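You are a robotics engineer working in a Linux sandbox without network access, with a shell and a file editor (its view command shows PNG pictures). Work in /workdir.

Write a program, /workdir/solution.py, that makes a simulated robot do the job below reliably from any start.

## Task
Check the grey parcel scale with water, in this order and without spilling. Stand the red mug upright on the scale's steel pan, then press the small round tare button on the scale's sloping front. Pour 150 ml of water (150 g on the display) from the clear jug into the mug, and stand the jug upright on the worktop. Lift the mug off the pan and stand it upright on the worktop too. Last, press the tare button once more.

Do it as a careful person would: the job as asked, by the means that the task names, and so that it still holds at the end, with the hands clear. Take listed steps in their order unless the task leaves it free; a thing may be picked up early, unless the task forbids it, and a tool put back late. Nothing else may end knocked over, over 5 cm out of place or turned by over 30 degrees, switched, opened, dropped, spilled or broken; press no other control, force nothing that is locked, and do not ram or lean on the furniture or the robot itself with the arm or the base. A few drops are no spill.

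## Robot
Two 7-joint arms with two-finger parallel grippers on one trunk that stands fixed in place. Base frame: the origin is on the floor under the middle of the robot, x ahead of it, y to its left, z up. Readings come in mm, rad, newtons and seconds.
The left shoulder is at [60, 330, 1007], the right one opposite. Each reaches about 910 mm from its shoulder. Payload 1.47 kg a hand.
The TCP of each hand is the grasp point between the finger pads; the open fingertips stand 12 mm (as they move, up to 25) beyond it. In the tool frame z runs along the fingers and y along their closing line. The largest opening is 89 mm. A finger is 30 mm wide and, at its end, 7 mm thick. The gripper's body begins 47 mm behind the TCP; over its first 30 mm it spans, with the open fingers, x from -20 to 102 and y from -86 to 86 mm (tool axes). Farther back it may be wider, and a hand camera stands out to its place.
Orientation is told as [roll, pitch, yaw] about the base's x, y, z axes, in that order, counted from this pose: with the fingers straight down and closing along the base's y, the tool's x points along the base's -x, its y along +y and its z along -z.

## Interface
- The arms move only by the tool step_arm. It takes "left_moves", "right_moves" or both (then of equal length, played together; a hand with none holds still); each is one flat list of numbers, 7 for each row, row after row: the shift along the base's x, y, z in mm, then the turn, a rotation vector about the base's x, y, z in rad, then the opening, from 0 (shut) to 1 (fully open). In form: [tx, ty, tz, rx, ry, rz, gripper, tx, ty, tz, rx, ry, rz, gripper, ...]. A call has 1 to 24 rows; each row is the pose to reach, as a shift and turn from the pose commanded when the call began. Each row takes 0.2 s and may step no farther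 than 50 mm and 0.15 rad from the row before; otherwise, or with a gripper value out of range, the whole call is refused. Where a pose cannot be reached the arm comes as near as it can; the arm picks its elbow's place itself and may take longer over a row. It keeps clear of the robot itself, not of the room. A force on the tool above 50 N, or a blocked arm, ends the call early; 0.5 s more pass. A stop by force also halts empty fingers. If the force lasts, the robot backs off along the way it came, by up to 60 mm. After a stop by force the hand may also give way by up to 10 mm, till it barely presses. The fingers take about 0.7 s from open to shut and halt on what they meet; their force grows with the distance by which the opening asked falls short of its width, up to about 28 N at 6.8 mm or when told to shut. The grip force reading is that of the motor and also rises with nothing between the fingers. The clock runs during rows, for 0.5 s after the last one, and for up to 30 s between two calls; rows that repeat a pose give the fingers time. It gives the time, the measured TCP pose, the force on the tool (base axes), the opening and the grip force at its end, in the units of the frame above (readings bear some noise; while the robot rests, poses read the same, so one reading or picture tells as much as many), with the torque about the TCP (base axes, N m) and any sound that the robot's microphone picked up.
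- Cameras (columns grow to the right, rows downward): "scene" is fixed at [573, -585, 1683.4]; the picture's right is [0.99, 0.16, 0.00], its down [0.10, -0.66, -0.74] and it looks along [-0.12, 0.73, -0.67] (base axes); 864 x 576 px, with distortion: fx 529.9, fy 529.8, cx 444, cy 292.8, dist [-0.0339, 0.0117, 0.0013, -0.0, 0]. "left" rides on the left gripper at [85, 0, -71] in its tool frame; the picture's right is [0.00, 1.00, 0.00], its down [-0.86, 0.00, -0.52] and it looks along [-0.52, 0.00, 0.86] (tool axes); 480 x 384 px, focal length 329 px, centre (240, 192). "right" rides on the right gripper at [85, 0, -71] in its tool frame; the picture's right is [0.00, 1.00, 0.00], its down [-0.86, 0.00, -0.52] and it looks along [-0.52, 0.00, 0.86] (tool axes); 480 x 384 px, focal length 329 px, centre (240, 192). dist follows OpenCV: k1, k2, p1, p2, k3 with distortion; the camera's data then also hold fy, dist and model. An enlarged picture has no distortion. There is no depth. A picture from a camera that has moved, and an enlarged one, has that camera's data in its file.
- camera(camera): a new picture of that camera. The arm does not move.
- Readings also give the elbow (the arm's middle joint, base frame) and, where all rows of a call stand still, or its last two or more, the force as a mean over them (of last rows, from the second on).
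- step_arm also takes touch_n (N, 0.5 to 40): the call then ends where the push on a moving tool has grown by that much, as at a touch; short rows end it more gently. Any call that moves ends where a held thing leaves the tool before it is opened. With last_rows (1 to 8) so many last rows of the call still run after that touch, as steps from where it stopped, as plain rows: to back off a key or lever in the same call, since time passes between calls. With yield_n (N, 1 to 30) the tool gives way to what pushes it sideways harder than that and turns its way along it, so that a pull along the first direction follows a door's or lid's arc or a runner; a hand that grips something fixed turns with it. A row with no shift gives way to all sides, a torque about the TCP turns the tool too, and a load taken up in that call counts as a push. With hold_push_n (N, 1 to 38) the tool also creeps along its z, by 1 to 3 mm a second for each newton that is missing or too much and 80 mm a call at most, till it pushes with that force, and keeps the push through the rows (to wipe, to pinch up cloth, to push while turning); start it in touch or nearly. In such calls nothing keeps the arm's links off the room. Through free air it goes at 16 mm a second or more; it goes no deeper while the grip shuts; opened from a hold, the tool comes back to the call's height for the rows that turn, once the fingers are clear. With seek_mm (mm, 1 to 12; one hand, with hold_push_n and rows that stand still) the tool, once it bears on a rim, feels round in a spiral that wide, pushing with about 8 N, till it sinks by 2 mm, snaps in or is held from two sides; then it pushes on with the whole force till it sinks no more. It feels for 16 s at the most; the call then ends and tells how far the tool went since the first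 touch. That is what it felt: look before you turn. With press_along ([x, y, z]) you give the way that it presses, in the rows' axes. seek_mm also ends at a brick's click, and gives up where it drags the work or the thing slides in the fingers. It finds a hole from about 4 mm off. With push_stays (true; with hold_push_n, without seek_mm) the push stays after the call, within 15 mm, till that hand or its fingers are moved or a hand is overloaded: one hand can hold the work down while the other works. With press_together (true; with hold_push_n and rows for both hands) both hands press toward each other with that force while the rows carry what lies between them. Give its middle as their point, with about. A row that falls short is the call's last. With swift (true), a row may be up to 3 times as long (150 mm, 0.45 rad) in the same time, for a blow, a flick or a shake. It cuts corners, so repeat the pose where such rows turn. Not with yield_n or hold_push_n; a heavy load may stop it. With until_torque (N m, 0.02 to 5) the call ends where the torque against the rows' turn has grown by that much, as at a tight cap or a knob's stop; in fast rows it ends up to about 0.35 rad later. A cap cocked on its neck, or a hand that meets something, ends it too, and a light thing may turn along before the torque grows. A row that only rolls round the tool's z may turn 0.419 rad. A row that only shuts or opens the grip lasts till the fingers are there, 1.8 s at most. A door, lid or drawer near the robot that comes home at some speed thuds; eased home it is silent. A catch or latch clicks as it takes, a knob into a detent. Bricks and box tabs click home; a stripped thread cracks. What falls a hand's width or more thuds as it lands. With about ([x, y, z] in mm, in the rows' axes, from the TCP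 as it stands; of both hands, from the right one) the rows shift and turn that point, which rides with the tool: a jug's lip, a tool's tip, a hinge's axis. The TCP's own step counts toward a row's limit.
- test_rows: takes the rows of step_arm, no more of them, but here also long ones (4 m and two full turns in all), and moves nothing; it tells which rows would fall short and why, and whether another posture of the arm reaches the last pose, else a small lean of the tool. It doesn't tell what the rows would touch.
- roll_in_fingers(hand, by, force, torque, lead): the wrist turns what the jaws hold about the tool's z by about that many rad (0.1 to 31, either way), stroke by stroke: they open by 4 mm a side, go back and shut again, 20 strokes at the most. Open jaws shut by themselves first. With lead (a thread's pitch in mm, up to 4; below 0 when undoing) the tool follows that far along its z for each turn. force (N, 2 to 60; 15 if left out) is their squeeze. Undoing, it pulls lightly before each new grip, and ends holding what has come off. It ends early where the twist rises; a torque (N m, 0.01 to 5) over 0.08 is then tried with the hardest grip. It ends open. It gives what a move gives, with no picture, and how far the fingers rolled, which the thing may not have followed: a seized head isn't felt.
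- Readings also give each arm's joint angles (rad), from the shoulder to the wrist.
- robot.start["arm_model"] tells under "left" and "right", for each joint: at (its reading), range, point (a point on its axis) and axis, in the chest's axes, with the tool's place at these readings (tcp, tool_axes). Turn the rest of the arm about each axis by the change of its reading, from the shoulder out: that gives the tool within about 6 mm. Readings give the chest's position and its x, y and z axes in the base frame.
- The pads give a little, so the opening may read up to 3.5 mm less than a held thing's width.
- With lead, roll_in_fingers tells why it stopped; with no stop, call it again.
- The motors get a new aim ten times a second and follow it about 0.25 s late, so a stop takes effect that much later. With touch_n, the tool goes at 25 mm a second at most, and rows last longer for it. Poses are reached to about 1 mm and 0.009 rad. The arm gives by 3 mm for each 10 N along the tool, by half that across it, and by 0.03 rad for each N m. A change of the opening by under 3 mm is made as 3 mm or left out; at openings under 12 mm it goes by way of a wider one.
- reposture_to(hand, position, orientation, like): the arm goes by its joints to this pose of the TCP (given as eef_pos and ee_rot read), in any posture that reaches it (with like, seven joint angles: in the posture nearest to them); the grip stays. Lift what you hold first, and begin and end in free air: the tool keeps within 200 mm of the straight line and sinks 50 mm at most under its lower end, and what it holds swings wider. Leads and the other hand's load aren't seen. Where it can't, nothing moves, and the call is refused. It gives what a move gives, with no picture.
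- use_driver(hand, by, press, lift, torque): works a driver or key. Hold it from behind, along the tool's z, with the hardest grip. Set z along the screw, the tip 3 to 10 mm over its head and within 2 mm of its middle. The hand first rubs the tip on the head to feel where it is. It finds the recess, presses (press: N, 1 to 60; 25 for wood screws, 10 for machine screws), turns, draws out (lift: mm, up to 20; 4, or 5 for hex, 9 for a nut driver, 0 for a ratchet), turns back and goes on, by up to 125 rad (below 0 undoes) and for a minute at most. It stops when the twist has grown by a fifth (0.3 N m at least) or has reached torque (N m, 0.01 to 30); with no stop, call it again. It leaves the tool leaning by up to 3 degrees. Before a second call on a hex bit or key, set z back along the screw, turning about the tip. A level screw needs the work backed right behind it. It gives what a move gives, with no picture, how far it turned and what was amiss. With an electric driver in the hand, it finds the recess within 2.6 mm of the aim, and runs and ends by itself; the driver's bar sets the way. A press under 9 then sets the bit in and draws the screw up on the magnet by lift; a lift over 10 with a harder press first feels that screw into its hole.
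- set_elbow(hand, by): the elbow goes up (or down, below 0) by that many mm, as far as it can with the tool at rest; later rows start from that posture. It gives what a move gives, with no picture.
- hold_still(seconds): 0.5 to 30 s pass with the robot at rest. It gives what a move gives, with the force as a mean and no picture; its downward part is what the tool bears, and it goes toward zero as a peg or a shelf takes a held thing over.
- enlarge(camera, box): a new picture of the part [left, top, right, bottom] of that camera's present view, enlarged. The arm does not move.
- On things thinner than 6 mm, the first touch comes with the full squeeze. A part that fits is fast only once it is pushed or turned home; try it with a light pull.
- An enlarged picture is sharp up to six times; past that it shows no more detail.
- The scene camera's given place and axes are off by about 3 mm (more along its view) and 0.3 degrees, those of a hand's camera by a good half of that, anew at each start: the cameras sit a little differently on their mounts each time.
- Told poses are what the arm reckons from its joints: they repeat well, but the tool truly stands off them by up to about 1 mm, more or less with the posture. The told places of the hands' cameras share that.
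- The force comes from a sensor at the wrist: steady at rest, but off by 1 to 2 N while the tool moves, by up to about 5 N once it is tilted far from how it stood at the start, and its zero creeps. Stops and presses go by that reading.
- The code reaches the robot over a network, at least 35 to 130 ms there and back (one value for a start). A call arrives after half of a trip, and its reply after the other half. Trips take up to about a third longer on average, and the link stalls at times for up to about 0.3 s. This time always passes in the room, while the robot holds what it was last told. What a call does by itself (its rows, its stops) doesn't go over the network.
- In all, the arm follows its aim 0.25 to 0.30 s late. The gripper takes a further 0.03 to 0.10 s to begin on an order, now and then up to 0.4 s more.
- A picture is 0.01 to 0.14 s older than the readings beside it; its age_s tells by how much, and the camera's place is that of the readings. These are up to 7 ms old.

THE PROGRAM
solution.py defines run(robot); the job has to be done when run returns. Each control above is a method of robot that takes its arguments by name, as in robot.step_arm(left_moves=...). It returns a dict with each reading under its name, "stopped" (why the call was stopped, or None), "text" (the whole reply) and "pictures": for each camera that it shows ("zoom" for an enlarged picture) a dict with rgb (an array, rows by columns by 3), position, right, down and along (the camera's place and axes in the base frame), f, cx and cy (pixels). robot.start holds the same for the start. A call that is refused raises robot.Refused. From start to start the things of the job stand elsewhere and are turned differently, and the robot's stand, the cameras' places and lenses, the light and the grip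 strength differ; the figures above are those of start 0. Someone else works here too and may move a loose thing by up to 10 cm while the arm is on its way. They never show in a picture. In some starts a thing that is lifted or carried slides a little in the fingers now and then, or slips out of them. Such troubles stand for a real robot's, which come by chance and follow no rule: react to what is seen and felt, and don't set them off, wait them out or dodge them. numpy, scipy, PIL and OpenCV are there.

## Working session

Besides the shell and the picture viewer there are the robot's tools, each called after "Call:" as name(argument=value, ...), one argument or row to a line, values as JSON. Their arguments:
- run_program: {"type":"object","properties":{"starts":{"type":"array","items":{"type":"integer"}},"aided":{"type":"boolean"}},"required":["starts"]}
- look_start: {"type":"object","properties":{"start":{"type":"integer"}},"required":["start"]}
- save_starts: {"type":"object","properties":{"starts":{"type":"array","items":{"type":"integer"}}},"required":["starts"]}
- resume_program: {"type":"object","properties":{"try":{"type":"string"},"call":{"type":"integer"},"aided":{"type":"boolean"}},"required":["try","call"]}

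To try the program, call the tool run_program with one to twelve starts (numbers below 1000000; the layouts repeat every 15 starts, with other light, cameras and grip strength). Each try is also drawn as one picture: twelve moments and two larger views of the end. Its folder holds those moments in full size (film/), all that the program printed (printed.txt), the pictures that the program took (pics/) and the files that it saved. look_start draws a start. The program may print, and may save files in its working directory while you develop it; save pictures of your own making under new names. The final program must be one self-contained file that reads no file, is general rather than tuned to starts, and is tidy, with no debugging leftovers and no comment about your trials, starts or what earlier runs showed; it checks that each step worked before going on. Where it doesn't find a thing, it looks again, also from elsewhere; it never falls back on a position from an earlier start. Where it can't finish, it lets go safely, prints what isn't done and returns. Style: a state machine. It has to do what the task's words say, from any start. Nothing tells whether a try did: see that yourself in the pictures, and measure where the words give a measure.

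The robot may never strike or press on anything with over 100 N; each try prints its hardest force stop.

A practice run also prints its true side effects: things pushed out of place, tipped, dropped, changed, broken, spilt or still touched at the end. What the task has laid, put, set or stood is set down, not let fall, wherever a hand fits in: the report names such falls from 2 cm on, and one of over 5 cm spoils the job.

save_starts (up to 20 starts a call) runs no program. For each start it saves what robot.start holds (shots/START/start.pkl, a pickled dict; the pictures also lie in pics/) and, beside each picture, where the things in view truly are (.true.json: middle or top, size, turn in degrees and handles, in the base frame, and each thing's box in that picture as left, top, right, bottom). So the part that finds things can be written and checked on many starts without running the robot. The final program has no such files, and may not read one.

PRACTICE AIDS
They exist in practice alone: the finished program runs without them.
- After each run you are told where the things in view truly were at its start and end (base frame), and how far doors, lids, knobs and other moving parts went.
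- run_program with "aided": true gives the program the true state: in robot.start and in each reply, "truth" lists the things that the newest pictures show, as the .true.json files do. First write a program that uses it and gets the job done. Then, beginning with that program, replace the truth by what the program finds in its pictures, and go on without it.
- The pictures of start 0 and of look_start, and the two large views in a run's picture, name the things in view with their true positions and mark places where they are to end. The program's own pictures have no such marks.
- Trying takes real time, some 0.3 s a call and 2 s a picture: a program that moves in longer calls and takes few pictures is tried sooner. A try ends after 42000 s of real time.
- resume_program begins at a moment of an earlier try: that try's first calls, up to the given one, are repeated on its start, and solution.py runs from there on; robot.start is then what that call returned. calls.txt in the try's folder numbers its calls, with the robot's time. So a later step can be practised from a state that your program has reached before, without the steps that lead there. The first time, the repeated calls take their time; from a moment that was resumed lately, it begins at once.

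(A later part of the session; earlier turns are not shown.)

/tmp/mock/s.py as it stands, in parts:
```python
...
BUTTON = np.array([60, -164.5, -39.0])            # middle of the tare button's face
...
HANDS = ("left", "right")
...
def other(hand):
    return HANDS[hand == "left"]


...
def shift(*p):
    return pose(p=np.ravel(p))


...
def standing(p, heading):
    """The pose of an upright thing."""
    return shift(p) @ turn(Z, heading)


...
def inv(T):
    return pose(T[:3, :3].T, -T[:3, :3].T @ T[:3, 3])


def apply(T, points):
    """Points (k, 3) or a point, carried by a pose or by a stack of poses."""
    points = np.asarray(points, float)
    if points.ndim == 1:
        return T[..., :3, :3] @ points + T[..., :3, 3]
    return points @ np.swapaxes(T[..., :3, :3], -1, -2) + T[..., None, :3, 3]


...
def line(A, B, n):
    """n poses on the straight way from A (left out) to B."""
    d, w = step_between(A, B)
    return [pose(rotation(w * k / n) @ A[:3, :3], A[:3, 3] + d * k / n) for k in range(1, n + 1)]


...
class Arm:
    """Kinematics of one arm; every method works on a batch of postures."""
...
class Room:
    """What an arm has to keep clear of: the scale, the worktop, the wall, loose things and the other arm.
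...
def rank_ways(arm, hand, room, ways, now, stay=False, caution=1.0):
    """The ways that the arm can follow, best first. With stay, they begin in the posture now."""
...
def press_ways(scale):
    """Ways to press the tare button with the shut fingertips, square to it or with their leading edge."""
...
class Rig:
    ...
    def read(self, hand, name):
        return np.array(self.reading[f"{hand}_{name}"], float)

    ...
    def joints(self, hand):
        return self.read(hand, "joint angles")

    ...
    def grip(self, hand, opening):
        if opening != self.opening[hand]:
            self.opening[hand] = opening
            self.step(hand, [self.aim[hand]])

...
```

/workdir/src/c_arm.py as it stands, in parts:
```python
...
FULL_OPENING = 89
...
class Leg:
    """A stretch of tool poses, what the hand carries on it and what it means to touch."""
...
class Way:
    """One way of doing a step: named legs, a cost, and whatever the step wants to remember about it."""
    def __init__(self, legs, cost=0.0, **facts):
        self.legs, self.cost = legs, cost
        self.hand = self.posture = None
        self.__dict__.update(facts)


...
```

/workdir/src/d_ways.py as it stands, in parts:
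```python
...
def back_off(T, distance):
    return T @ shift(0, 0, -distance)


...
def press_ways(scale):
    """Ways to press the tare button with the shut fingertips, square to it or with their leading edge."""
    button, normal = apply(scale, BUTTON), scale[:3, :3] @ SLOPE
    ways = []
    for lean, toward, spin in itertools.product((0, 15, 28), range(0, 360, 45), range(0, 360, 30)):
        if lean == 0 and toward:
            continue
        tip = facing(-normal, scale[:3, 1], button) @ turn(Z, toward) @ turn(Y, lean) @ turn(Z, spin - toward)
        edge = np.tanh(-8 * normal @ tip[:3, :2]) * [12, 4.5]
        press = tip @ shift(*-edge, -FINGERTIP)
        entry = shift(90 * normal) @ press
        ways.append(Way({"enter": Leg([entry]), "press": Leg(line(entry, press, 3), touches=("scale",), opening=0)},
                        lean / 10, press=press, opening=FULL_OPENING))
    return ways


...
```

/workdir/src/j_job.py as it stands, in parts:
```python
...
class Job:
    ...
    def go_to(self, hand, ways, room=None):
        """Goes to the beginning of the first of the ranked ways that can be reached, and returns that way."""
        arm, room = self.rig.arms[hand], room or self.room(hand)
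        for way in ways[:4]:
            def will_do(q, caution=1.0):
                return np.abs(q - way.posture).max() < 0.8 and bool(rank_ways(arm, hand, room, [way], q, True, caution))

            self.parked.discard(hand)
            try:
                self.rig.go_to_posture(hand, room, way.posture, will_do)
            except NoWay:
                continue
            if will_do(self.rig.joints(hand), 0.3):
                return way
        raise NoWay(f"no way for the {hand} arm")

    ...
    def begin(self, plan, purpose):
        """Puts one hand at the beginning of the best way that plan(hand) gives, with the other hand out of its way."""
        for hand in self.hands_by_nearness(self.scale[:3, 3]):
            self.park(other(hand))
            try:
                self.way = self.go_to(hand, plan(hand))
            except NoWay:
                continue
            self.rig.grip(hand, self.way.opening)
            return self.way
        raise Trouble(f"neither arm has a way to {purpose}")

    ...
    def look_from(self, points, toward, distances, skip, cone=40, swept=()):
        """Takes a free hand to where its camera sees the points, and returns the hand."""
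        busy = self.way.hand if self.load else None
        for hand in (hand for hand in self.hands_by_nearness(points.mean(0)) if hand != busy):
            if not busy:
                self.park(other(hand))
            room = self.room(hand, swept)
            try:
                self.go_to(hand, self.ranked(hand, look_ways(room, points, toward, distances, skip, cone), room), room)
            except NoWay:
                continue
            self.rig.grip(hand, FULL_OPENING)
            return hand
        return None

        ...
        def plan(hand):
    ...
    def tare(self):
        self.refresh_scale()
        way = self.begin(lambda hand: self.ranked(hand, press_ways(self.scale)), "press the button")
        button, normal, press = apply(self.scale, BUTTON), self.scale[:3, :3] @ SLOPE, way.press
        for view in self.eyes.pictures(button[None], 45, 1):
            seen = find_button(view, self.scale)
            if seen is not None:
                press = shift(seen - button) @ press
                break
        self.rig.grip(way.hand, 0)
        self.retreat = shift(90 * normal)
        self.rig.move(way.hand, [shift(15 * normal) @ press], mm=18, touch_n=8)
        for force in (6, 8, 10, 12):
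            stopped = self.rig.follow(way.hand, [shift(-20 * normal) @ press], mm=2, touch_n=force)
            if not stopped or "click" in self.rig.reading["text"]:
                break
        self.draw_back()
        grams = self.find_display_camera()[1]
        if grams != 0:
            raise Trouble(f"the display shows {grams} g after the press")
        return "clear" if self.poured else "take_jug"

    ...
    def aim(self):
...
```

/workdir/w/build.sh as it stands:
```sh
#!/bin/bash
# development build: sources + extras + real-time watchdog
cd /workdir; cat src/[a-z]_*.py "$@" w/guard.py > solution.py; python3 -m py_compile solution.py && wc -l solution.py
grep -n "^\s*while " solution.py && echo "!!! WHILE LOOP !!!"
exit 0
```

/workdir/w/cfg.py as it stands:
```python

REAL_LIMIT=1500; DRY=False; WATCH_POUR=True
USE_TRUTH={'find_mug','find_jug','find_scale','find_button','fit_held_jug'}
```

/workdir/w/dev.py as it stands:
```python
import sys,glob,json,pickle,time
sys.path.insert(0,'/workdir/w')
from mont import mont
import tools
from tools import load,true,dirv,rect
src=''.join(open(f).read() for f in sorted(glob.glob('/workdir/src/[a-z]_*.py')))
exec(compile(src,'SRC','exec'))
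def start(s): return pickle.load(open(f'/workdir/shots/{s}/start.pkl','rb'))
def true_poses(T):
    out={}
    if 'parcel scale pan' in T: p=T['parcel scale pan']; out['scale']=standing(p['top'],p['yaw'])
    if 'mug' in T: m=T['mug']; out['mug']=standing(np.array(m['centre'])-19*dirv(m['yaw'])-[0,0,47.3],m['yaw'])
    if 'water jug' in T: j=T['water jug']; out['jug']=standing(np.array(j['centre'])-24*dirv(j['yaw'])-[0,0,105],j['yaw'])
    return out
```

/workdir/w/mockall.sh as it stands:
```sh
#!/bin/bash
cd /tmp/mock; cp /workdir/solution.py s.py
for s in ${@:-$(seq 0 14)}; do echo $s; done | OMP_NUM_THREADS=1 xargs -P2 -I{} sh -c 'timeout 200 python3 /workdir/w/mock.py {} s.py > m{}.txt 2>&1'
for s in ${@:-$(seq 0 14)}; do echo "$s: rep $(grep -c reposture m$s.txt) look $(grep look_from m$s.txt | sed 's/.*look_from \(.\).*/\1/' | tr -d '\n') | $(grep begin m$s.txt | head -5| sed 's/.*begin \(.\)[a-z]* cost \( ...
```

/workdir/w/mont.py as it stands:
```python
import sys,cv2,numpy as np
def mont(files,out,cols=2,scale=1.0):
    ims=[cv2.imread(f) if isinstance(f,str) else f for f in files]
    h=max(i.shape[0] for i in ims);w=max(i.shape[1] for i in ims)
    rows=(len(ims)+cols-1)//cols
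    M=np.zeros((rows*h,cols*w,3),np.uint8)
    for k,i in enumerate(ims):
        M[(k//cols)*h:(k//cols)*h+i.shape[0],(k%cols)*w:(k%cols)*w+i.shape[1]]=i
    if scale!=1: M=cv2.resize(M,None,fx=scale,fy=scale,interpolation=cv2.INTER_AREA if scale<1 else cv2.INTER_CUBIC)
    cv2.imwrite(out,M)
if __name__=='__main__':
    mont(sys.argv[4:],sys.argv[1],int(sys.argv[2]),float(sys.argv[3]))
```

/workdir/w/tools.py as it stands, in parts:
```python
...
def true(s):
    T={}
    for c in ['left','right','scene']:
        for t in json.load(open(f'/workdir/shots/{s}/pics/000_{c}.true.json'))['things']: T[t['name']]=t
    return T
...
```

View /workdir/shots/14/pics/000_scene.png

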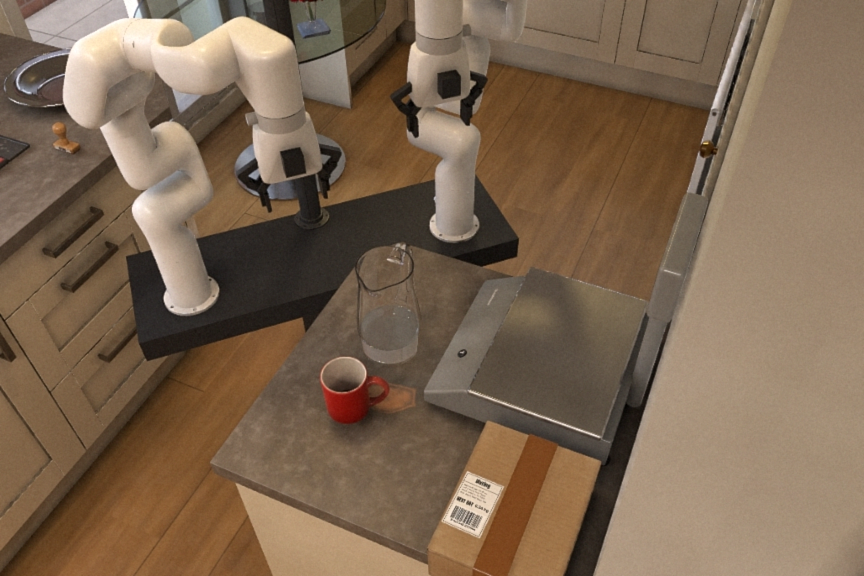

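```bash
cd /workdir; cat > w/t_press.py <<'EOF'
import sys; sys.path.insert(0,'/workdir/w')
exec(open('/workdir/w/dev.py').read())
np.set_printoptions(precision=1,suppress=True,linewidth=200)
for s in map(int,sys.argv[1:]):
    st=start(s); P=true_poses(true(s)); S=P['scale']; S[2,3]=1015
    arms={h:Arm(st,h) for h in HANDS}
    print(s,'jug',apply(inv(S),P['jug'][:3,3]),'button',apply(S,BUTTON))
    for spot in ((0,-40),(60,-50),(0,0),(-40,0)):
      for things in (('mug','jug'),('mug',),('jug',)):
        T={'mug':standing(apply(S,[*spot,0]),-90),'jug':P['jug']}
        out=[]
        for h in HANDS:
            room=Room(S,910,{k:T[k] for k in things},arms[other(h)].column)
            r=rank_ways(arms[h],h,room,press_ways(S),np.array(st[h+'_joint angles']))
            out.append((h[0],len(r),round(r[0].cost,1) if r else None, r[0].plain_cost if r else None))
        print('  ',spot,things,out)
EOF
timeout 300 python3 w/t_press.py 14 3
```

```text
14 jug [  45.1 -316.1 -105. ] button [620.1 116.3 976. ]
   (0, -40) ('mug', 'jug') [('l', 0, None, None), ('r', 0, None, None)]
   (0, -40) ('mug',) [('l', 170, np.float64(0.2), 0.0), ('r', 171, np.float64(0.2), 0.0)]
   (0, -40) ('jug',) [('l', 0, None, None), ('r', 0, None, None)]
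   (60, -50) ('mug', 'jug') [('l', 0, None, None), ('r', 0, None, None)]
   (60, -50) ('mug',) [('l', 170, np.float64(0.2), 0.0), ('r', 170, np.float64(0.2), 0.0)]
   (60, -50) ('jug',) [('l', 0, None, None), ('r', 0, None, None)]
   (0, 0) ('mug', 'jug') [('l', 0, None, None), ('r', 0, None, None)]
   (0, 0) ('mug',) [('l', 179, np.float64(0.2), 0.0), ('r', 178, np.float64(0.2), 0.0)]
   (0, 0) ('jug',) [('l', 0, None, None), ('r', 0, None, None)]
   (-40, 0) ('mug', 'jug') [('l', 0, None, None), ('r', 0, None, None)]
   (-40, 0) ('mug',) [('l', 180, np.float64(0.2), 0.0), ('r', 178, np.float64(0.2), 0.0)]
   (-40, 0) ('jug',) [('l', 0, None, None), ('r', 0, None, None)]
3 jug [  20.7 -357.5 -105. ] button [658.1 148.3 976. ]
   (0, -40) ('mug', 'jug') [('l', 1, np.float64(4.9), 2.8), ('r', 0, None, None)]
   (0, -40) ('mug',) [('l', 170, np.float64(0.2), 0.0), ('r', 147, np.float64(0.2), 0.0)]
   (0, -40) ('jug',) [('l', 1, np.float64(4.9), 2.8), ('r', 0, None, None)]
   (60, -50) ('mug', 'jug') [('l', 0, None, None), ('r', 0, None, None)]
   (60, -50) ('mug',) [('l', 170, np.float64(0.2), 0.0), ('r', 146, np.float64(0.2), 0.0)]
   (60, -50) ('jug',) [('l', 1, np.float64(4.9), 2.8), ('r', 0, None, None)]
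   (0, 0) ('mug', 'jug') [('l', 1, np.float64(4.9), 2.8), ('r', 0, None, None)]
   (0, 0) ('mug',) [('l', 179, np.float64(0.2), 0.0), ('r', 149, np.float64(0.2), 0.0)]
   (0, 0) ('jug',) [('l', 1, np.float64(4.9), 2.8), ('r', 0, None, None)]
   (-40, 0) ('mug', 'jug') [('l', 1, np.float64(4.9), 2.8), ('r', 0, None, None)]
   (-40, 0) ('mug',) [('l', 180, np.float64(0.2), 0.0), ('r', 149, np.float64(0.2), 0.0)]
   (-40, 0) ('jug',) [('l', 1, np.float64(4.9), 2.8), ('r', 0, None, None)]
```

```bash
cd /workdir; python3 - <<'EOF'
import re
def sub(f,a,b):
    s=open(f).read(); assert s.count(a)==1,(f,a,s.count(a)); open(f,'w').write(s.replace(a,b))
sub('src/d_ways.py','itertools.product((0, 15, 28), range(0, 360, 45), range(0, 360, 30))','itertools.product((0, 14, 26, 36), range(0, 360, 45), range(0, 360, 30))')
sub('src/d_ways.py','''        entry = shift(90 * normal) @ press
        ways.append(Way({"enter": Leg([entry]), "press": Leg(line(entry, press, 3), touches=("scale",), opening=0)},
                        lean / 10, press=press, opening=FULL_OPENING))
''','''        poised = shift(15 * normal) @ press
        entry = back_off(poised, 80)
        legs = {"enter": Leg([entry], opening=0), "press": Leg([*line(entry, poised, 2), press], None, ("scale",), 0)}
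        ways.append(Way(legs, lean / 10, press=press, opening=0))
''')
sub('src/c_arm.py','''        self.hand = self.posture = None
''','''        self.hand, self.posture, self.opening = None, None, FULL_OPENING
''')
sub('src/j_job.py','''            self.parked.discard(hand)
            try:''','''            self.parked.discard(hand)
            self.rig.grip(hand, min(way.opening, self.rig.opening[hand]))
            try:''')
sub('src/j_job.py','''            if will_do(self.rig.joints(hand), 0.3):
                return way''','''            if will_do(self.rig.joints(hand), 0.3):
                self.rig.grip(hand, way.opening)
                return way''')
sub('src/j_job.py','''                self.way = self.go_to(hand, plan(hand))
            except NoWay:
                continue
            self.rig.grip(hand, self.way.opening)
            return self.way
''','''                self.way = self.go_to(hand, plan(hand))
            except NoWay:
                continue
            return self.way
''')
sub('src/j_job.py','''            self.rig.grip(hand, FULL_OPENING)
            return hand''','''            return hand''')
sub('src/j_job.py','''        self.rig.grip(way.hand, 0)
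        self.retreat = shift(90 * normal)
''','''        self.retreat = shift(self.rig.aim[way.hand][:3, 3] - way.press[:3, 3])
''')
EOF
timeout 300 python3 w/t_press.py 14 3 | grep -v "('mug',)\|('jug',)"; w/build.sh w/cfg.py w/shadow.py; time w/mockall.sh
```

```text
14 jug [  45.1 -316.1 -105. ] button [620.1 116.3 976. ]
   (0, -40) ('mug', 'jug') [('l', 6, np.float64(5.4), 3.6), ('r', 0, None, None)]
   (60, -50) ('mug', 'jug') [('l', 5, np.float64(5.5), 3.6), ('r', 0, None, None)]
   (0, 0) ('mug', 'jug') [('l', 15, np.float64(5.2), 3.6), ('r', 0, None, None)]
   (-40, 0) ('mug', 'jug') [('l', 15, np.float64(5.2), 3.6), ('r', 0, None, None)]
3 jug [  20.7 -357.5 -105. ] button [658.1 148.3 976. ]
   (0, -40) ('mug', 'jug') [('l', 4, np.float64(5.8), 2.6), ('r', 12, np.float64(4.4), 2.6)]
   (60, -50) ('mug', 'jug') [('l', 4, np.float64(5.6), 2.6), ('r', 10, np.float64(4.4), 2.6)]
   (0, 0) ('mug', 'jug') [('l', 5, np.float64(5.6), 2.6), ('r', 12, np.float64(4.4), 2.6)]
   (-40, 0) ('mug', 'jug') [('l', 5, np.float64(5.6), 2.6), ('r', 12, np.float64(4.4), 2.6)]
1548 solution.py
0: rep 1 look lll | l1.7o89p60 l2.6o0p73 l1.3o48p30 l2.1o89p72 l2.7o0p73  | 145 g poured;OK; 20 s, robot time 173;
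1: rep 4 look rrr | l2.1o89p72 l1.8o0p73 l2.0o48p15 l2.5o89p72 l1.8o0p73  | 145 g poured;OK; 20 s, robot time 194;
2: rep 4 look rlllrl | l3.2o89p72 l3.5o0p73 l1.7o48p30 l1.8o89p45 l3.7o0p48  | 145 g poured;OK; 19 s, robot time 193;
3: rep 2 look rll | l3.1o89p72 l5.4o0p85 l3.9o48p15 l3.7o89p72 l5.3o0p85  | 145 g poured;OK; 16 s, robot time 185;
4: rep 1 look rll | l1.4o89p60 l2.2o0p73 l1.2o48p30 l1.7o89p72 l2.1o0p73  | 145 g poured;OK; 20 s, robot time 177;
5: rep 0 look rll | l1.5o89p45 l3.7o0p51 l1.5o48p30 l1.7o89p45 l3.7o0p51  | 145 g poured;OK; 14 s, robot time 172;
6: rep 4 look llllrl | l1.5o89p72 l0.6o0p59 l2.7o48p30 l1.5o89p72 l0.9o0p59  | 145 g poured;OK; 20 s, robot time 202;
7: rep 1 look lll | l1.9o89p72 l3.4o0p69 l1.4o48p30 l1.7o89p72 l3.3o0p69  | 145 g poured;OK; 19 s, robot time 171;
8: rep 0 look rrr | l2.0o89p72 l0.5o0p59 l2.0o48p45 l1.6o89p60 l0.6o0p59  | 145 g poured;OK; 20 s, robot time 179;
9: rep 1 look rlllrl | l1.7o89p60 l1.7o0p67 l2.8o48p45 l2.0o89p72 l1.6o0p67  | 145 g poured;OK; 22 s, robot time 204;
10: rep 1 look rrr | l1.5o89p60 l0.4o0p59 l1.8o48p45 l1.4o89p60 l0.5o0p59  | 145 g poured;OK; 21 s, robot time 180;
11: rep 1 look rlllrl | l1.5o89p60 l1.6o0p67 l3.3o48p45 l1.6o89p60 l1.6o0p67  | 145 g poured;OK; 22 s, robot time 192;
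12: rep 1 look rll | l1.7o89p60 l0.4o0p59 l2.0o48p45 l1.5o89p45 l0.3o0p59  | 145 g poured;OK; 18 s, robot time 171;
13: rep 2 look rll | l3.7o36p60 l3.0o0p73 l1.1o48p15 l3.5o36p60 l2.9o0p85  | 145 g poured;OK; 53 s, robot time 171;
14: rep 1 look rlllrl | l3.7o36p60 l4.9o0p65 l1.1o48p15 l4.1o36p60 l5.0o0p65  | 145 g poured;OK; 28 s, robot time 187;
real	2m55.497s
user	5m10.544s
sys	0m22.434s
```

```bash
cd /workdir; sed -i 's/DRY=False/DRY=True/' w/cfg.py; cat w/cfg.py; w/build.sh w/cfg.py w/shadow.py; w/mockall.sh 8
```

```text
REAL_LIMIT=1500; DRY=True; WATCH_POUR=True
USE_TRUTH={'find_mug','find_jug','find_scale','find_button','fit_held_jug'}
1548 solution.py
8: rep 0 look rrr | l2.0o89p72 l0.5o0p59 l2.0o48p45 l1.6o89p60 l0.6o0p59  | OK; 21 s, robot time 160;
```

Call:
run_program(
  starts=[0,3,6,8,13,14],
  aided=true,
)

```text
start 0: the program ran to its end; ended at 229 s after 123 calls; force stops 0; side effects: none; picture: runs/016_start0/film.png
truly, at the start (base frame, mm): mug middle [538.0, 36.0, 957.0], turned -92.0 degrees; parcel scale pan top [626.0, 414.0, 1015.0], turned -45.0 degrees; parcel scale tare button middle [553.0, 255.0, 974.0], slid to -0.0 (shut 0.0, open 2.0); water jug middle [367.0, 162.0, 1015.0], turned 165.0 degrees; short worktop top [679.0, 155.0, 910.0], turned 45.0 degrees; parcel scale middle [612.0, 399.0, 1120.0], turned -45.0 degrees
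truly, at the end (base frame, mm): mug middle [521.0, 49.0, 957.0], turned -159.0 degrees; parcel scale pan top [626.0, 414.0, 1015.0], turned -45.0 degrees; parcel scale tare button middle [553.0, 255.0, 974.0], slid to -0.0 (shut 0.0, open 2.0); water jug middle [344.0, 208.0, 1015.0], turned 154.0 degrees; short worktop top [679.0, 155.0, 910.0], turned 45.0 degrees
truly, parts that move: parcel scale tare button slides from 0 (shut) to 2 (open) mm: -0 at the start, -0 to 1.8 on the way, -0 at the end
v24 fit_held_jug ['scene'] [ 558.1  169.7 1094.7] -101 tilt 60.9 in hand [-2.8 -3.1  3.6] bar [0.7 1.  0.3] 0.0s
[ 117.9| 217] == dry pour; water 262
[ 119.1| 219] == stand_jug
[ 140.6| 269]   stop: stopped in row 4 (left hand): the force on the tool changed by as much as was asked; the c
[ 143.9| 276]   stop: stopped in row 3 (left hand): the force on the tool changed by as much as was asked; the c
[ 147.1| 280]    lower 31.9 over deepest, F [-0.6 -0.2 -9.1] cpu 0
[ 147.1| 285]   stop: stopped in row 8 (left hand): the force on the tool changed by as much as was asked; the c
[ 150.5| 291]   stop: stopped in row 6 (left hand): the force on the tool changed by as much as was asked; the c
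[ 153.4| 298]   stop: stopped in row 6 (left hand): the force on the tool changed by as much as was asked; the c
[ 156.3| 303]   stop: stopped in row 4 (left hand): the force on the tool changed by as much as was asked; the c
[ 159.0| 306]    release F [  1.   -0.6 -10.5] unladen 0.5 dz 4.3
[ 163.9| 316]   v25 find_jug ['scene'] [365.6 197.5 910. ] -206 0.0s
[ 163.9| 316] == take_mug
[ 163.9| 317]   v26 find_mug ['scene'] [ 597.8  386.6 1014.7] -146 0.0s
[ 179.1| 349]    begin left cost 1.4 open 89 pitch 72 heading 152 q [ 0.6 -0.1 -0.7  1.6 -0.1  1.3  0.1] cpu 9
[ 180.2| 351]   v27 find_mug ['left'] [ 597.8  386.6 1014.7] -146 0.0s
[ 183.2| 355]   v28 find_mug ['left'] [ 597.8  386.6 1014.7] -146 0.0s
[ 186.1| 360]   v29 find_mug ['left'] [ 597.8  386.6 1014.7] -146 0.0s
[ 190.8| 368]    pick_up weight 2.9 width 78.1 cpu 0
[ 190.8| 368] == stand_mug
[ 200.5| 392]   stop: stopped in row 14 (left hand): the force on the tool changed by as much as was asked; the 
[ 205.8| 395]    lower 18.1 over deepest, F [ 0.5 -0.8  0. ] cpu 0
[ 205.8| 395]    release F [ 0.5 -0.8  0. ] unladen -0.2 dz -106.6
[ 209.3| 401]   v30 find_mug ['left'] [538.7  55.8 909.7] -159 0.0s
[ 209.3| 401] == tare
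[ 209.3| 401]   v31 find_scale ['scene'] [ 626.  414. 1015.] -45 0.0s
[ 214.3| 408]    begin left cost 2.1 open 0 pitch 67 heading 0 q [ 0.7  0.  -0.2  1.7 -0.4  1.5  1.3] cpu 1
[ 214.3| 409]   v32 find_button ['left'] [552. 255. 976.] 0.0s
[ 218.3| 420]   stop: stopped in row 14 (left hand): the force on the tool changed by as much as was asked; the 
[ 218.3| 420]    heard: click
[ 224.2| 424]   v33 display scene 0 
[ 224.2| 424] == clear
[ 229.1| 432]   v34 find_jug ['scene'] [365.6 197.5 910. ] -206 0.0s
[ 229.1| 433]   v35 find_mug ['scene'] [538.7  55.8 909.7] -159 0.0s
The scale is checked.

start 3: the program ran to its end; ended at 243 s after 121 calls; force stops 0; side effects: none; picture: runs/016_start3/film.png
truly, at the start (base frame, mm): mug middle [624.0, -55.0, 957.0], turned -170.0 degrees; parcel scale pan top [732.0, 307.0, 1015.0], turned -45.0 degrees; parcel scale tare button middle [659.0, 149.0, 974.0], slid to -0.0 (shut 0.0, open 2.0); water jug middle [508.0, 59.0, 1015.0], turned 54.0 degrees
truly, at the end (base frame, mm): mug middle [646.0, -34.0, 957.0], turned 78.0 degrees; parcel scale pan top [732.0, 307.0, 1015.0], turned -45.0 degrees; parcel scale tare button middle [659.0, 149.0, 974.0], slid to -0.0 (shut 0.0, open 2.0); water jug middle [528.0, 78.0, 1015.0], turned 53.0 degrees
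truly, parts that move: parcel scale tare button slides from 0 (shut) to 2 (open) mm: -0 at the start, -0 to 1.5 on the way, -0 at the end
d [ 2.5 -5.1  2.2] bar [ 0.7 -6.5 -1. ] 0.0s
[ 114.2| 195]   v23 display scene 0 tilt 50.69  Fz -12.0
[ 116.8| 201]   v24 fit_held_jug ['scene'] [ 497.9  350.  1093.6] -199 tilt 60.0 in hand [ 3.4 -4.1  2. ] bar [ 0.5 -6.8 -1.7] 0.0s
[ 116.8| 201] == dry pour; water 354
[ 118.0| 204] == stand_jug
[ 136.4| 252]   stop: stopped in row 17 (left hand): the force on the tool changed by as much as was asked; the 
[ 142.5| 256]    lower 37.2 over deepest, F [ 0.8  1.2 -8.3] cpu 0
[ 142.5| 262]   stop: stopped in row 11 (left hand): the force on the tool changed by as much as was asked; the 
[ 146.5| 269]   stop: stopped in row 7 (left hand): the force on the tool changed by as much as was asked; the c
[ 149.5| 275]   stop: stopped in row 6 (left hand): the force on the tool changed by as much as was asked; the c
[ 152.3| 281]   stop: stopped in row 5 (left hand): the force on the tool changed by as much as was asked; the c
[ 155.0| 283]    release F [ 0.3 -0.5 -9.8] unladen 0.1 dz 3.4
[ 158.7| 290]   v25 find_jug ['scene'] [513.6  58.8 910. ] 53 0.0s
[ 158.7| 290] == take_mug
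[ 158.7| 291]   v26 find_mug ['scene'] [ 704.8  279.6 1014.7] -172 0.0s
[ 183.1| 341]    begin left cost 4.1 open 89 pitch 72 heading -162 q [ 0.4  0.4 -0.4  0.9  0.   1.5  0.5] cpu 17
[ 184.2| 343]   v27 find_mug ['left'] [ 704.8  279.6 1014.7] -172 0.0s
[ 187.1| 347]   v28 find_mug ['left'] [ 704.8  279.6 1014.7] -172 0.0s
[ 190.0| 351]   v29 find_mug ['left'] [ 704.8  279.6 1014.7] -172 0.0s
[ 194.6| 359]    pick_up weight 3.2 width 78.8 cpu 0
[ 194.6| 359] == stand_mug
[ 204.4| 382]   stop: stopped in row 13 (left hand): the force on the tool changed by as much as was asked; the 
[ 209.5| 385]    lower 22.3 over deepest, F [ 0.1  0.2 -0.8] cpu 0
[ 209.5| 385]    release F [ 0.1  0.2 -0.8] unladen 0.5 dz -102.4
[ 213.8| 391]   v30 find_mug ['left'] [642.  -52.6 909.7] 78 0.0s
[ 213.8| 391] == tare
[ 213.8| 391]   v31 find_scale ['scene'] [ 732.  307. 1015.] -45 0.0s
[ 226.0| 408]    begin right cost 4.8 open 0 pitch 51 heading 0 q [ 0.2  0.6  0.3  1.1  0.4  1.1 -0.6] cpu 1
[ 226.0| 409]   v32 find_button ['right'] [658. 149. 976.] 0.0s
[ 230.0| 419]   stop: stopped in row 14 (right hand): the force on the tool changed by as much as was asked; the
[ 230.0| 419]    heard: click
[ 235.8| 423]   v33 display scene 0 
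[ 235.8| 423] == clear
[ 242.2| 433]   v34 find_jug ['scene'] [513.6  58.8 910. ] 53 0.0s
[ 242.2| 434]   v35 find_mug ['scene'] [642.  -52.6 909.7] 78 0.0s
The scale is checked.

start 6: the program ran to its end; ended at 254 s after 129 calls; force stops 1, the hardest at 50 N; side effects: none; picture: runs/016_start6/film.png
truly, at the start (base frame, mm): mug middle [579.0, 23.0, 957.0], turned 152.0 degrees; parcel scale pan top [718.0, 322.0, 1015.0], turned -45.0 degrees; parcel scale tare button middle [645.0, 164.0, 974.0], slid to -0.0 (shut 0.0, open 2.0); water jug middle [402.0, 116.0, 1015.0], turned 5.0 degrees; short worktop top [714.0, 120.0, 910.0], turned 45.0 degrees
truly, at the end (base frame, mm): mug middle [578.0, 18.0, 957.0], turned 168.0 degrees; parcel scale pan top [718.0, 322.0, 1015.0], turned -45.0 degrees; parcel scale tare button middle [645.0, 164.0, 974.0], slid to -0.0 (shut 0.0, open 2.0); water jug middle [498.0, 198.0, 1015.0], turned 54.0 degrees; short worktop top [714.0, 120.0, 910.0], turned 45.0 degrees
truly, parts that move: parcel scale tare button slides from 0 (shut) to 2 (open) mm: -0 at the start, -0 to 1.2 on the way, -0 at the end
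sked; the 
[ 157.6| 351]   stop: stopped in row 6 (left hand): the force on the tool changed by as much as was asked; the c
[ 160.4| 356]   stop: stopped in row 5 (left hand): the force on the tool changed by as much as was asked; the c
[ 163.1| 362]   stop: stopped in row 5 (left hand): the force on the tool changed by as much as was asked; the c
[ 165.7| 364]    release F [-0.6 -0.4 -9.9] unladen -0.0 dz 3.0
[ 169.3| 373]   v25 find_jug ['scene'] [433.9 171.9 926. ] 33 0.0s
[ 169.3| 373] == take_mug
[ 169.3| 374]   v26 find_mug ['scene'] [ 689.5  293.5 1014.7] -210 0.0s
[ 173.5| 431]   stop: stopped in row 6 (left hand): the force on the tool passed its limit at 50 N (the readings
taking the mug: the left arm stopped: stopped in row 6 (left hand): the force on the tool passed its limit at 50 N (the readings are from after the stop); the commanded pose is now the measured one
[ 185.1| 431] == take_mug
[ 185.1| 434]   v27 find_mug ['scene'] [ 689.5  293.5 1014.7] -210 0.0s
[ 199.1| 542]    begin left cost 1.3 open 89 pitch 60 heading -153 q [ 0.8 -0.  -0.7  1.7 -0.   1.   0. ] cpu 10
[ 200.2| 544]   v28 find_mug ['left'] [ 689.5  293.5 1014.7] -210 0.0s
[ 203.0| 549]   v29 find_mug ['left'] [ 689.5  293.5 1014.7] -210 0.0s
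[ 205.8| 553]   v30 find_mug ['scene'] [ 689.5  293.5 1014.7] -210 0.0s
[ 210.2| 562]    pick_up weight 3.2 width 77.5 cpu 0
[ 210.2| 562] == stand_mug
[ 217.7| 581]   stop: stopped in row 14 (left hand): the force on the tool changed by as much as was asked; the 
[ 222.8| 585]    lower 18.1 over deepest, F [-0.2 -0.4 -0.3] cpu 0
[ 222.8| 585]    release F [-0.2 -0.4 -0.3] unladen -0.2 dz -106.6
[ 226.3| 589]   v31 find_mug ['left'] [596.6  14.  909.7] -192 0.0s
[ 226.3| 589] == tare
[ 226.3| 590]   v32 find_scale ['scene'] [ 718.  322. 1015.] -45 0.0s
[ 228.7| 595]   reposture left off by 0.01
[ 230.2| 597]   reposture left off by 0.03
[ 231.6| 599]   reposture left off by 0.07
[ 233.1| 599]    begin left cost 1.6 open 0 pitch 59 heading 0 q [-0.3  0.4  1.1  1.5 -0.9  1.5  2.2] cpu 1
[ 233.1| 600]   v33 find_button ['left'] [644. 163. 976.] 0.0s
[ 236.9| 609]   stop: stopped in row 13 (left hand): the force on the tool changed by as much as was asked; the 
[ 236.9| 609]    heard: click
[ 247.6| 620]    look_from left cpu 0
[ 247.6| 621]   v34 display left 0 
[ 247.6| 621] == clear
[ 253.8| 629]   v35 find_jug ['scene'] [483.9 178.6 910. ] 54 0.0s
[ 253.8| 629]   v36 find_mug ['scene'] [596.6  14.  909.7] -192 0.0s
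The scale is checked.

start 8: the program crashed; ended at 443 s after 219 calls; force stops 0; side effects: jug tipped; spilled 387 ml or g; jug was dropped, not set down; something was spilt; picture: runs/016_start8/film.png
truly, at the start (base frame, mm): mug middle [590.0, -65.0, 957.0], turned -154.0 degrees; parcel scale pan top [675.0, 293.0, 1015.0], turned -45.0 degrees; parcel scale tare button middle [602.0, 135.0, 974.0], slid to -0.0 (shut 0.0, open 2.0); water jug middle [399.0, -8.0, 1015.0], turned 112.0 degrees; short worktop top [714.0, 49.0, 910.0], turned 45.0 degrees; parcel scale middle [661.0, 279.0, 1120.0], turned -45.0 degrees
truly, at the end (base frame, mm): mug middle [603.0, -106.0, 957.0], turned -89.0 degrees; parcel scale pan top [675.0, 293.0, 1015.0], turned -45.0 degrees; parcel scale tare button middle [602.0, 135.0, 974.0], slid to -0.0 (shut 0.0, open 2.0); water jug middle [-72.0, -376.0, 47.0], turned -22.0 degrees; short worktop top [714.0, 49.0, 910.0], turned 45.0 degrees
truly, parts that move: parcel scale tare button slides from 0 (shut) to 2 (open) mm: -0 at the start, -0 to 1.5 on the way, -0 at the end
ce on the tool changed by as much as was asked; the 
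[ 328.6|1151]    lower 6.2 over deepest, F [0.5 1.  0. ] cpu 0
[ 328.6|1151]    release F [0.5 1.  0. ] unladen -0.0 dz -13.8
[ 332.1|1165] == take_mug
[ 332.1|1166]   v44 find_mug ['left'] [ 644.4  284.8 1014.7] -56 0.0s
[ 343.1|1192]    begin left cost 0.9 open 89 pitch 60 heading 52 q [ 0.  -0.2  0.   1.8  0.   1.   0. ] cpu 10
[ 344.2|1195]   v45 find_mug ['left'] [ 644.4  284.8 1014.7] -56 0.0s
[ 347.2|1201]   v46 find_mug ['left'] [ 644.4  284.8 1014.7] -56 0.0s
[ 350.1|1207]   v47 find_mug ['left'] [ 644.4  284.8 1014.7] -56 0.0s
[ 354.8|1217]    pick_up weight 2.7 width 77.3 cpu 0
[ 354.8|1217] == stand_mug
[ 358.4|1233]   stop: stopped in row 14 (left hand): the arm was blocked; the commanded pose is now the measured
standing the mug in its place: the left arm stopped: stopped in row 14 (left hand): the arm was blocked; the commanded pose is now the measured one
[ 372.2|1274]   stop: stopped in row 18 (left hand): the force on the tool changed by as much as was asked; the 
[ 378.5|1279]    lower 7.8 over deepest, F [ 0.2  1.1 -0.1] cpu 0
[ 378.5|1279]    release F [ 0.2  1.1 -0.1] unladen 0.1 dz -12.2
[ 382.0|1285] == take_mug
[ 382.0|1292]   v48 find_mug ['left'] [ 641.4  283.8 1014.7] -56 0.0s
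[ 392.4|1318]    begin left cost 0.9 open 89 pitch 60 heading 51 q [ 0.  -0.2  0.   1.8  0.   1.  -0. ] cpu 9
[ 393.5|1322]   v49 find_mug ['left'] [ 641.4  283.8 1014.7] -56 0.0s
[ 396.5|1327]   v50 find_mug ['left'] [ 641.4  283.8 1014.7] -56 0.0s
[ 399.4|1333]   v51 find_mug ['left'] [ 641.4  283.8 1014.7] -56 0.0s
[ 404.1|1343]    pick_up weight 2.8 width 77.3 cpu 0
[ 404.1|1343] == stand_mug
[ 411.1|1379]    heard: thud, thud
[ 413.7|1405]   stop: stopped in row 18 (left hand): the force on the tool changed by as much as was asked; the 
[ 420.0|1410]    lower 7.9 over deepest, F [ 0.4  0.2 -0.4] cpu 0
[ 420.0|1410]    release F [ 0.4  0.2 -0.4] unladen -0.1 dz -116.8
[ 423.5|1427]   v52 find_mug ['left'] [602.7 -87.  909.7] -89 0.0s
[ 423.5|1427] == tare
[ 423.5|1436]   v53 find_scale ['scene'] [ 675.  293. 1015.] -45 0.0s
[ 428.8|1447]    begin left cost 0.2 open 0 pitch 59 heading 0 q [ 0.5  0.2  0.2  1.6 -0.6  1.3  1.1] cpu 1
[ 428.8|1456]   v54 find_button ['left'] [602. 135. 976.] 0.0s
[ 432.8|1472]   stop: stopped in row 14 (left hand): the force on the tool changed by as much as was asked; the 
[ 432.8|1472]    heard: click
[ 438.7|1494]   v55 display scene 0 
[ 438.7|1494] == clear
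WATCHDOG

start 13: the program ran to its end; ended at 201 s after 112 calls; force stops 0; side effects: none; picture: runs/016_start13/film.png
truly, at the start (base frame, mm): mug middle [585.0, -65.0, 957.0], turned 45.0 degrees; parcel scale pan top [677.0, 292.0, 1015.0], turned -45.0 degrees; parcel scale tare button middle [604.0, 134.0, 974.0], slid to -0.0 (shut 0.0, open 2.0); water jug middle [446.0, 39.0, 1015.0], turned 111.0 degrees; short worktop top [679.0, 85.0, 910.0], turned 45.0 degrees
truly, at the end (base frame, mm): mug middle [588.0, -70.0, 957.0], turned 31.0 degrees; parcel scale pan top [677.0, 292.0, 1015.0], turned -45.0 degrees; parcel scale tare button middle [604.0, 134.0, 974.0], slid to -0.0 (shut 0.0, open 2.0); water jug middle [428.0, 80.0, 1015.0], turned 108.0 degrees; short worktop top [679.0, 85.0, 910.0], turned 45.0 degrees
truly, parts that move: parcel scale tare button slides from 0 (shut) to 2 (open) mm: -0 at the start, -0 to 1.5 on the way, -0 at the end
['scene'] [454.6  16.6 910. ] -249 0.0s
[  88.2| 146]   v20 find_jug ['scene'] [454.6  16.6 910. ] -249 0.0s
[  96.5| 164]    pick_up weight 12.1 width 19.2 cpu 0
[  96.5| 164] == aim
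[ 101.7| 176]   v21 find_mug ['scene'] [ 647.9  259.1 1014.7] 18 0.0s
[ 104.1| 182]   v22 fit_held_jug ['scene'] [ 454.8  333.6 1105.7] -202 tilt 50.8 in hand [ 0.9 -5.1 -0.5] bar [ 0.3 -1.   0.7] 0.0s
[ 104.1| 183]   v23 display scene 0 tilt 50.76  Fz -12.3
[ 106.5| 188]   v24 fit_held_jug ['scene'] [ 445.3  341.6 1094.5] -203 tilt 60.0 in hand [-0.2 -4.3 -1. ] bar [ 1.  -1.6  0.5] 0.0s
[ 106.5| 188] == dry pour; water 343
[ 107.8| 191] == stand_jug
[ 119.5| 223]   stop: stopped in row 10 (left hand): the force on the tool changed by as much as was asked; the 
[ 124.1| 228]    lower 52.2 over deepest, F [  0.6   0.5 -11.6] cpu 0
[ 124.1| 231]   stop: stopped in row 6 (left hand): the force on the tool changed by as much as was asked; the c
[ 132.2| 245]    release F [ 0.7 -0.8 -3. ] unladen 1.5 dz -3.0
[ 137.1| 254]   v25 find_jug ['scene'] [435.4  57.2 910. ] -252 0.0s
[ 137.1| 254] == take_mug
[ 137.1| 255]   v26 find_mug ['scene'] [ 647.9  259.1 1014.7] 18 0.0s
[ 152.7| 286]    begin left cost 2.0 open 89 pitch 72 heading -25 q [-0.3  0.1  0.4  1.4 -0.   1.3  0. ] cpu 10
[ 153.8| 288]   v27 find_mug ['left'] [ 647.9  259.1 1014.7] 18 0.0s
[ 156.7| 292]   v28 find_mug ['left'] [ 647.9  259.1 1014.7] 18 0.0s
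[ 159.6| 297]   v29 find_mug ['left'] [ 647.9  259.1 1014.7] 18 0.0s
[ 164.2| 307]    pick_up weight 3.3 width 77.2 cpu 0
[ 164.2| 307] == stand_mug
[ 172.0| 328]   stop: stopped in row 14 (left hand): the force on the tool changed by as much as was asked; the 
[ 177.3| 331]    lower 18.1 over deepest, F [-0.7  0.4  0. ] cpu 0
[ 177.3| 331]    release F [-0.7  0.4  0. ] unladen -0.2 dz -106.6
[ 180.8| 336]   v30 find_mug ['left'] [571.7 -79.8 909.7] 31 0.0s
[ 180.8| 336] == tare
[ 180.8| 337]   v31 find_scale ['scene'] [ 677.  292. 1015.] -45 0.0s
[ 185.4| 344]    begin left cost 2.7 open 0 pitch 67 heading 0 q [ 0.4  0.4  0.3  1.2 -0.5  1.7  1.5] cpu 1
[ 185.4| 344]   v32 find_button ['left'] [603. 133. 976.] 0.0s
[ 189.6| 355]   stop: stopped in row 14 (left hand): the force on the tool changed by as much as was asked; the 
[ 189.6| 355]    heard: click
[ 195.4| 360]   v33 display scene 0 
[ 195.4| 360] == clear
[ 200.9| 368]   v34 find_jug ['scene'] [435.4  57.2 910. ] -252 0.0s
[ 200.9| 369]   v35 find_mug ['scene'] [571.7 -79.8 909.7] 31 0.0s
The scale is checked.

start 14: the program ran to its end; ended at 216 s after 123 calls; force stops 0; side effects: none; picture: runs/016_start14/film.png
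truly, at the start (base frame, mm): mug middle [620.0, -80.0, 957.0], turned 67.0 degrees; parcel scale pan top [694.0, 275.0, 1015.0], turned -45.0 degrees; parcel scale tare button middle [620.0, 117.0, 974.0], slid to -0.0 (shut 0.0, open 2.0); water jug middle [484.0, 35.0, 1015.0], turned 140.0 degrees; short worktop top [679.0, 85.0, 910.0], turned 45.0 degrees
truly, at the end (base frame, mm): mug middle [630.0, -90.0, 957.0], turned 29.0 degrees; parcel scale pan top [694.0, 275.0, 1015.0], turned -45.0 degrees; parcel scale tare button middle [620.0, 117.0, 974.0], slid to -0.0 (shut 0.0, open 2.0); water jug middle [465.0, 52.0, 1015.0], turned 139.0 degrees; short worktop top [679.0, 85.0, 910.0], turned 45.0 degrees
truly, parts that move: parcel scale tare button slides from 0 (shut) to 2 (open) mm: -0 at the start, -0 to 1 on the way, -0 at the end
0 tilt 50.74  Fz -12.1
[ 109.1| 193]   v24 fit_held_jug ['scene', 'right'] [ 464.   330.9 1092.7] -204 tilt 60.9 in hand [-0.5 -5.4 -0.2] bar [0.7 0.6 1.4] 0.0s
[ 109.1| 193] == dry pour; water 343
[ 111.2| 196] == stand_jug
[ 123.0| 231]   stop: stopped in row 16 (left hand): the force on the tool changed by as much as was asked; the 
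[ 128.6| 234]    lower 38.0 over deepest, F [-1.7  0.5 -8.1] cpu 0
[ 128.6| 242]   stop: stopped in row 14 (left hand): the force on the tool changed by as much as was asked; the 
[ 133.1| 248]   stop: stopped in row 6 (left hand): the force on the tool changed by as much as was asked; the c
[ 136.2| 254]   stop: stopped in row 5 (left hand): the force on the tool changed by as much as was asked; the c
[ 138.7| 260]   stop: stopped in row 5 (left hand): the force on the tool changed by as much as was asked; the c
[ 141.3| 262]    release F [ 0.2 -0.6 -9.9] unladen 0.4 dz 2.9
[ 144.8| 269]   v25 find_jug ['scene'] [483.1  36.3 910. ] -221 0.0s
[ 144.8| 269] == take_mug
[ 144.8| 270]   v26 find_mug ['scene'] [ 665.3  240.6 1014.7] 66 0.0s
[ 149.7| 298]   reposture left off by 0.03
[ 165.1| 306]    begin left cost 2.8 open 89 pitch 72 heading -44 q [ 0.3  0.2 -0.   1.2 -0.2  1.4  0.6] cpu 8
[ 166.2| 308]   v27 find_mug ['left'] [ 665.3  240.6 1014.7] 66 0.0s
[ 168.9| 313]   v28 find_mug ['left'] [ 665.3  240.6 1014.7] 66 0.0s
[ 171.9| 318]   v29 find_mug ['left'] [ 665.3  240.6 1014.7] 66 0.0s
[ 176.3| 326]    pick_up weight 3.1 width 78.8 cpu 0
[ 176.3| 326] == stand_mug
[ 183.8| 345]   stop: stopped in row 13 (left hand): the force on the tool changed by as much as was asked; the 
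[ 188.8| 349]    lower 18.5 over deepest, F [-0.7 -0.3 -0.6] cpu 0
[ 188.8| 349]    release F [-0.7 -0.3 -0.6] unladen -0.2 dz -106.2
[ 192.2| 354]   v30 find_mug ['left'] [613.4 -99.2 909.7] 29 0.0s
[ 192.2| 354] == tare
[ 192.2| 354]   v31 find_scale ['scene'] [ 694.  275. 1015.] -45 0.0s
[ 196.1| 360]    begin left cost 4.2 open 0 pitch 85 heading 0 q [ 0.3  0.4  0.1  1.2 -0.1  1.5  0.2] cpu 0
[ 196.1| 360]   v32 find_button ['left'] [620. 116. 976.] 0.0s
[ 200.1| 369]   stop: stopped in row 14 (left hand): the force on the tool changed by as much as was asked; the 
[ 200.1| 369]    heard: click
[ 212.4| 382]    look_from left cpu 0
[ 212.4| 382]   v33 display left 0 
[ 212.4| 382] == clear
[ 215.8| 387]   v34 find_jug ['scene'] [483.1  36.3 910. ] -221 0.0s
[ 215.8| 388]   v35 find_mug ['scene'] [613.4 -99.2 909.7] 29 0.0s
The scale is checked.
```

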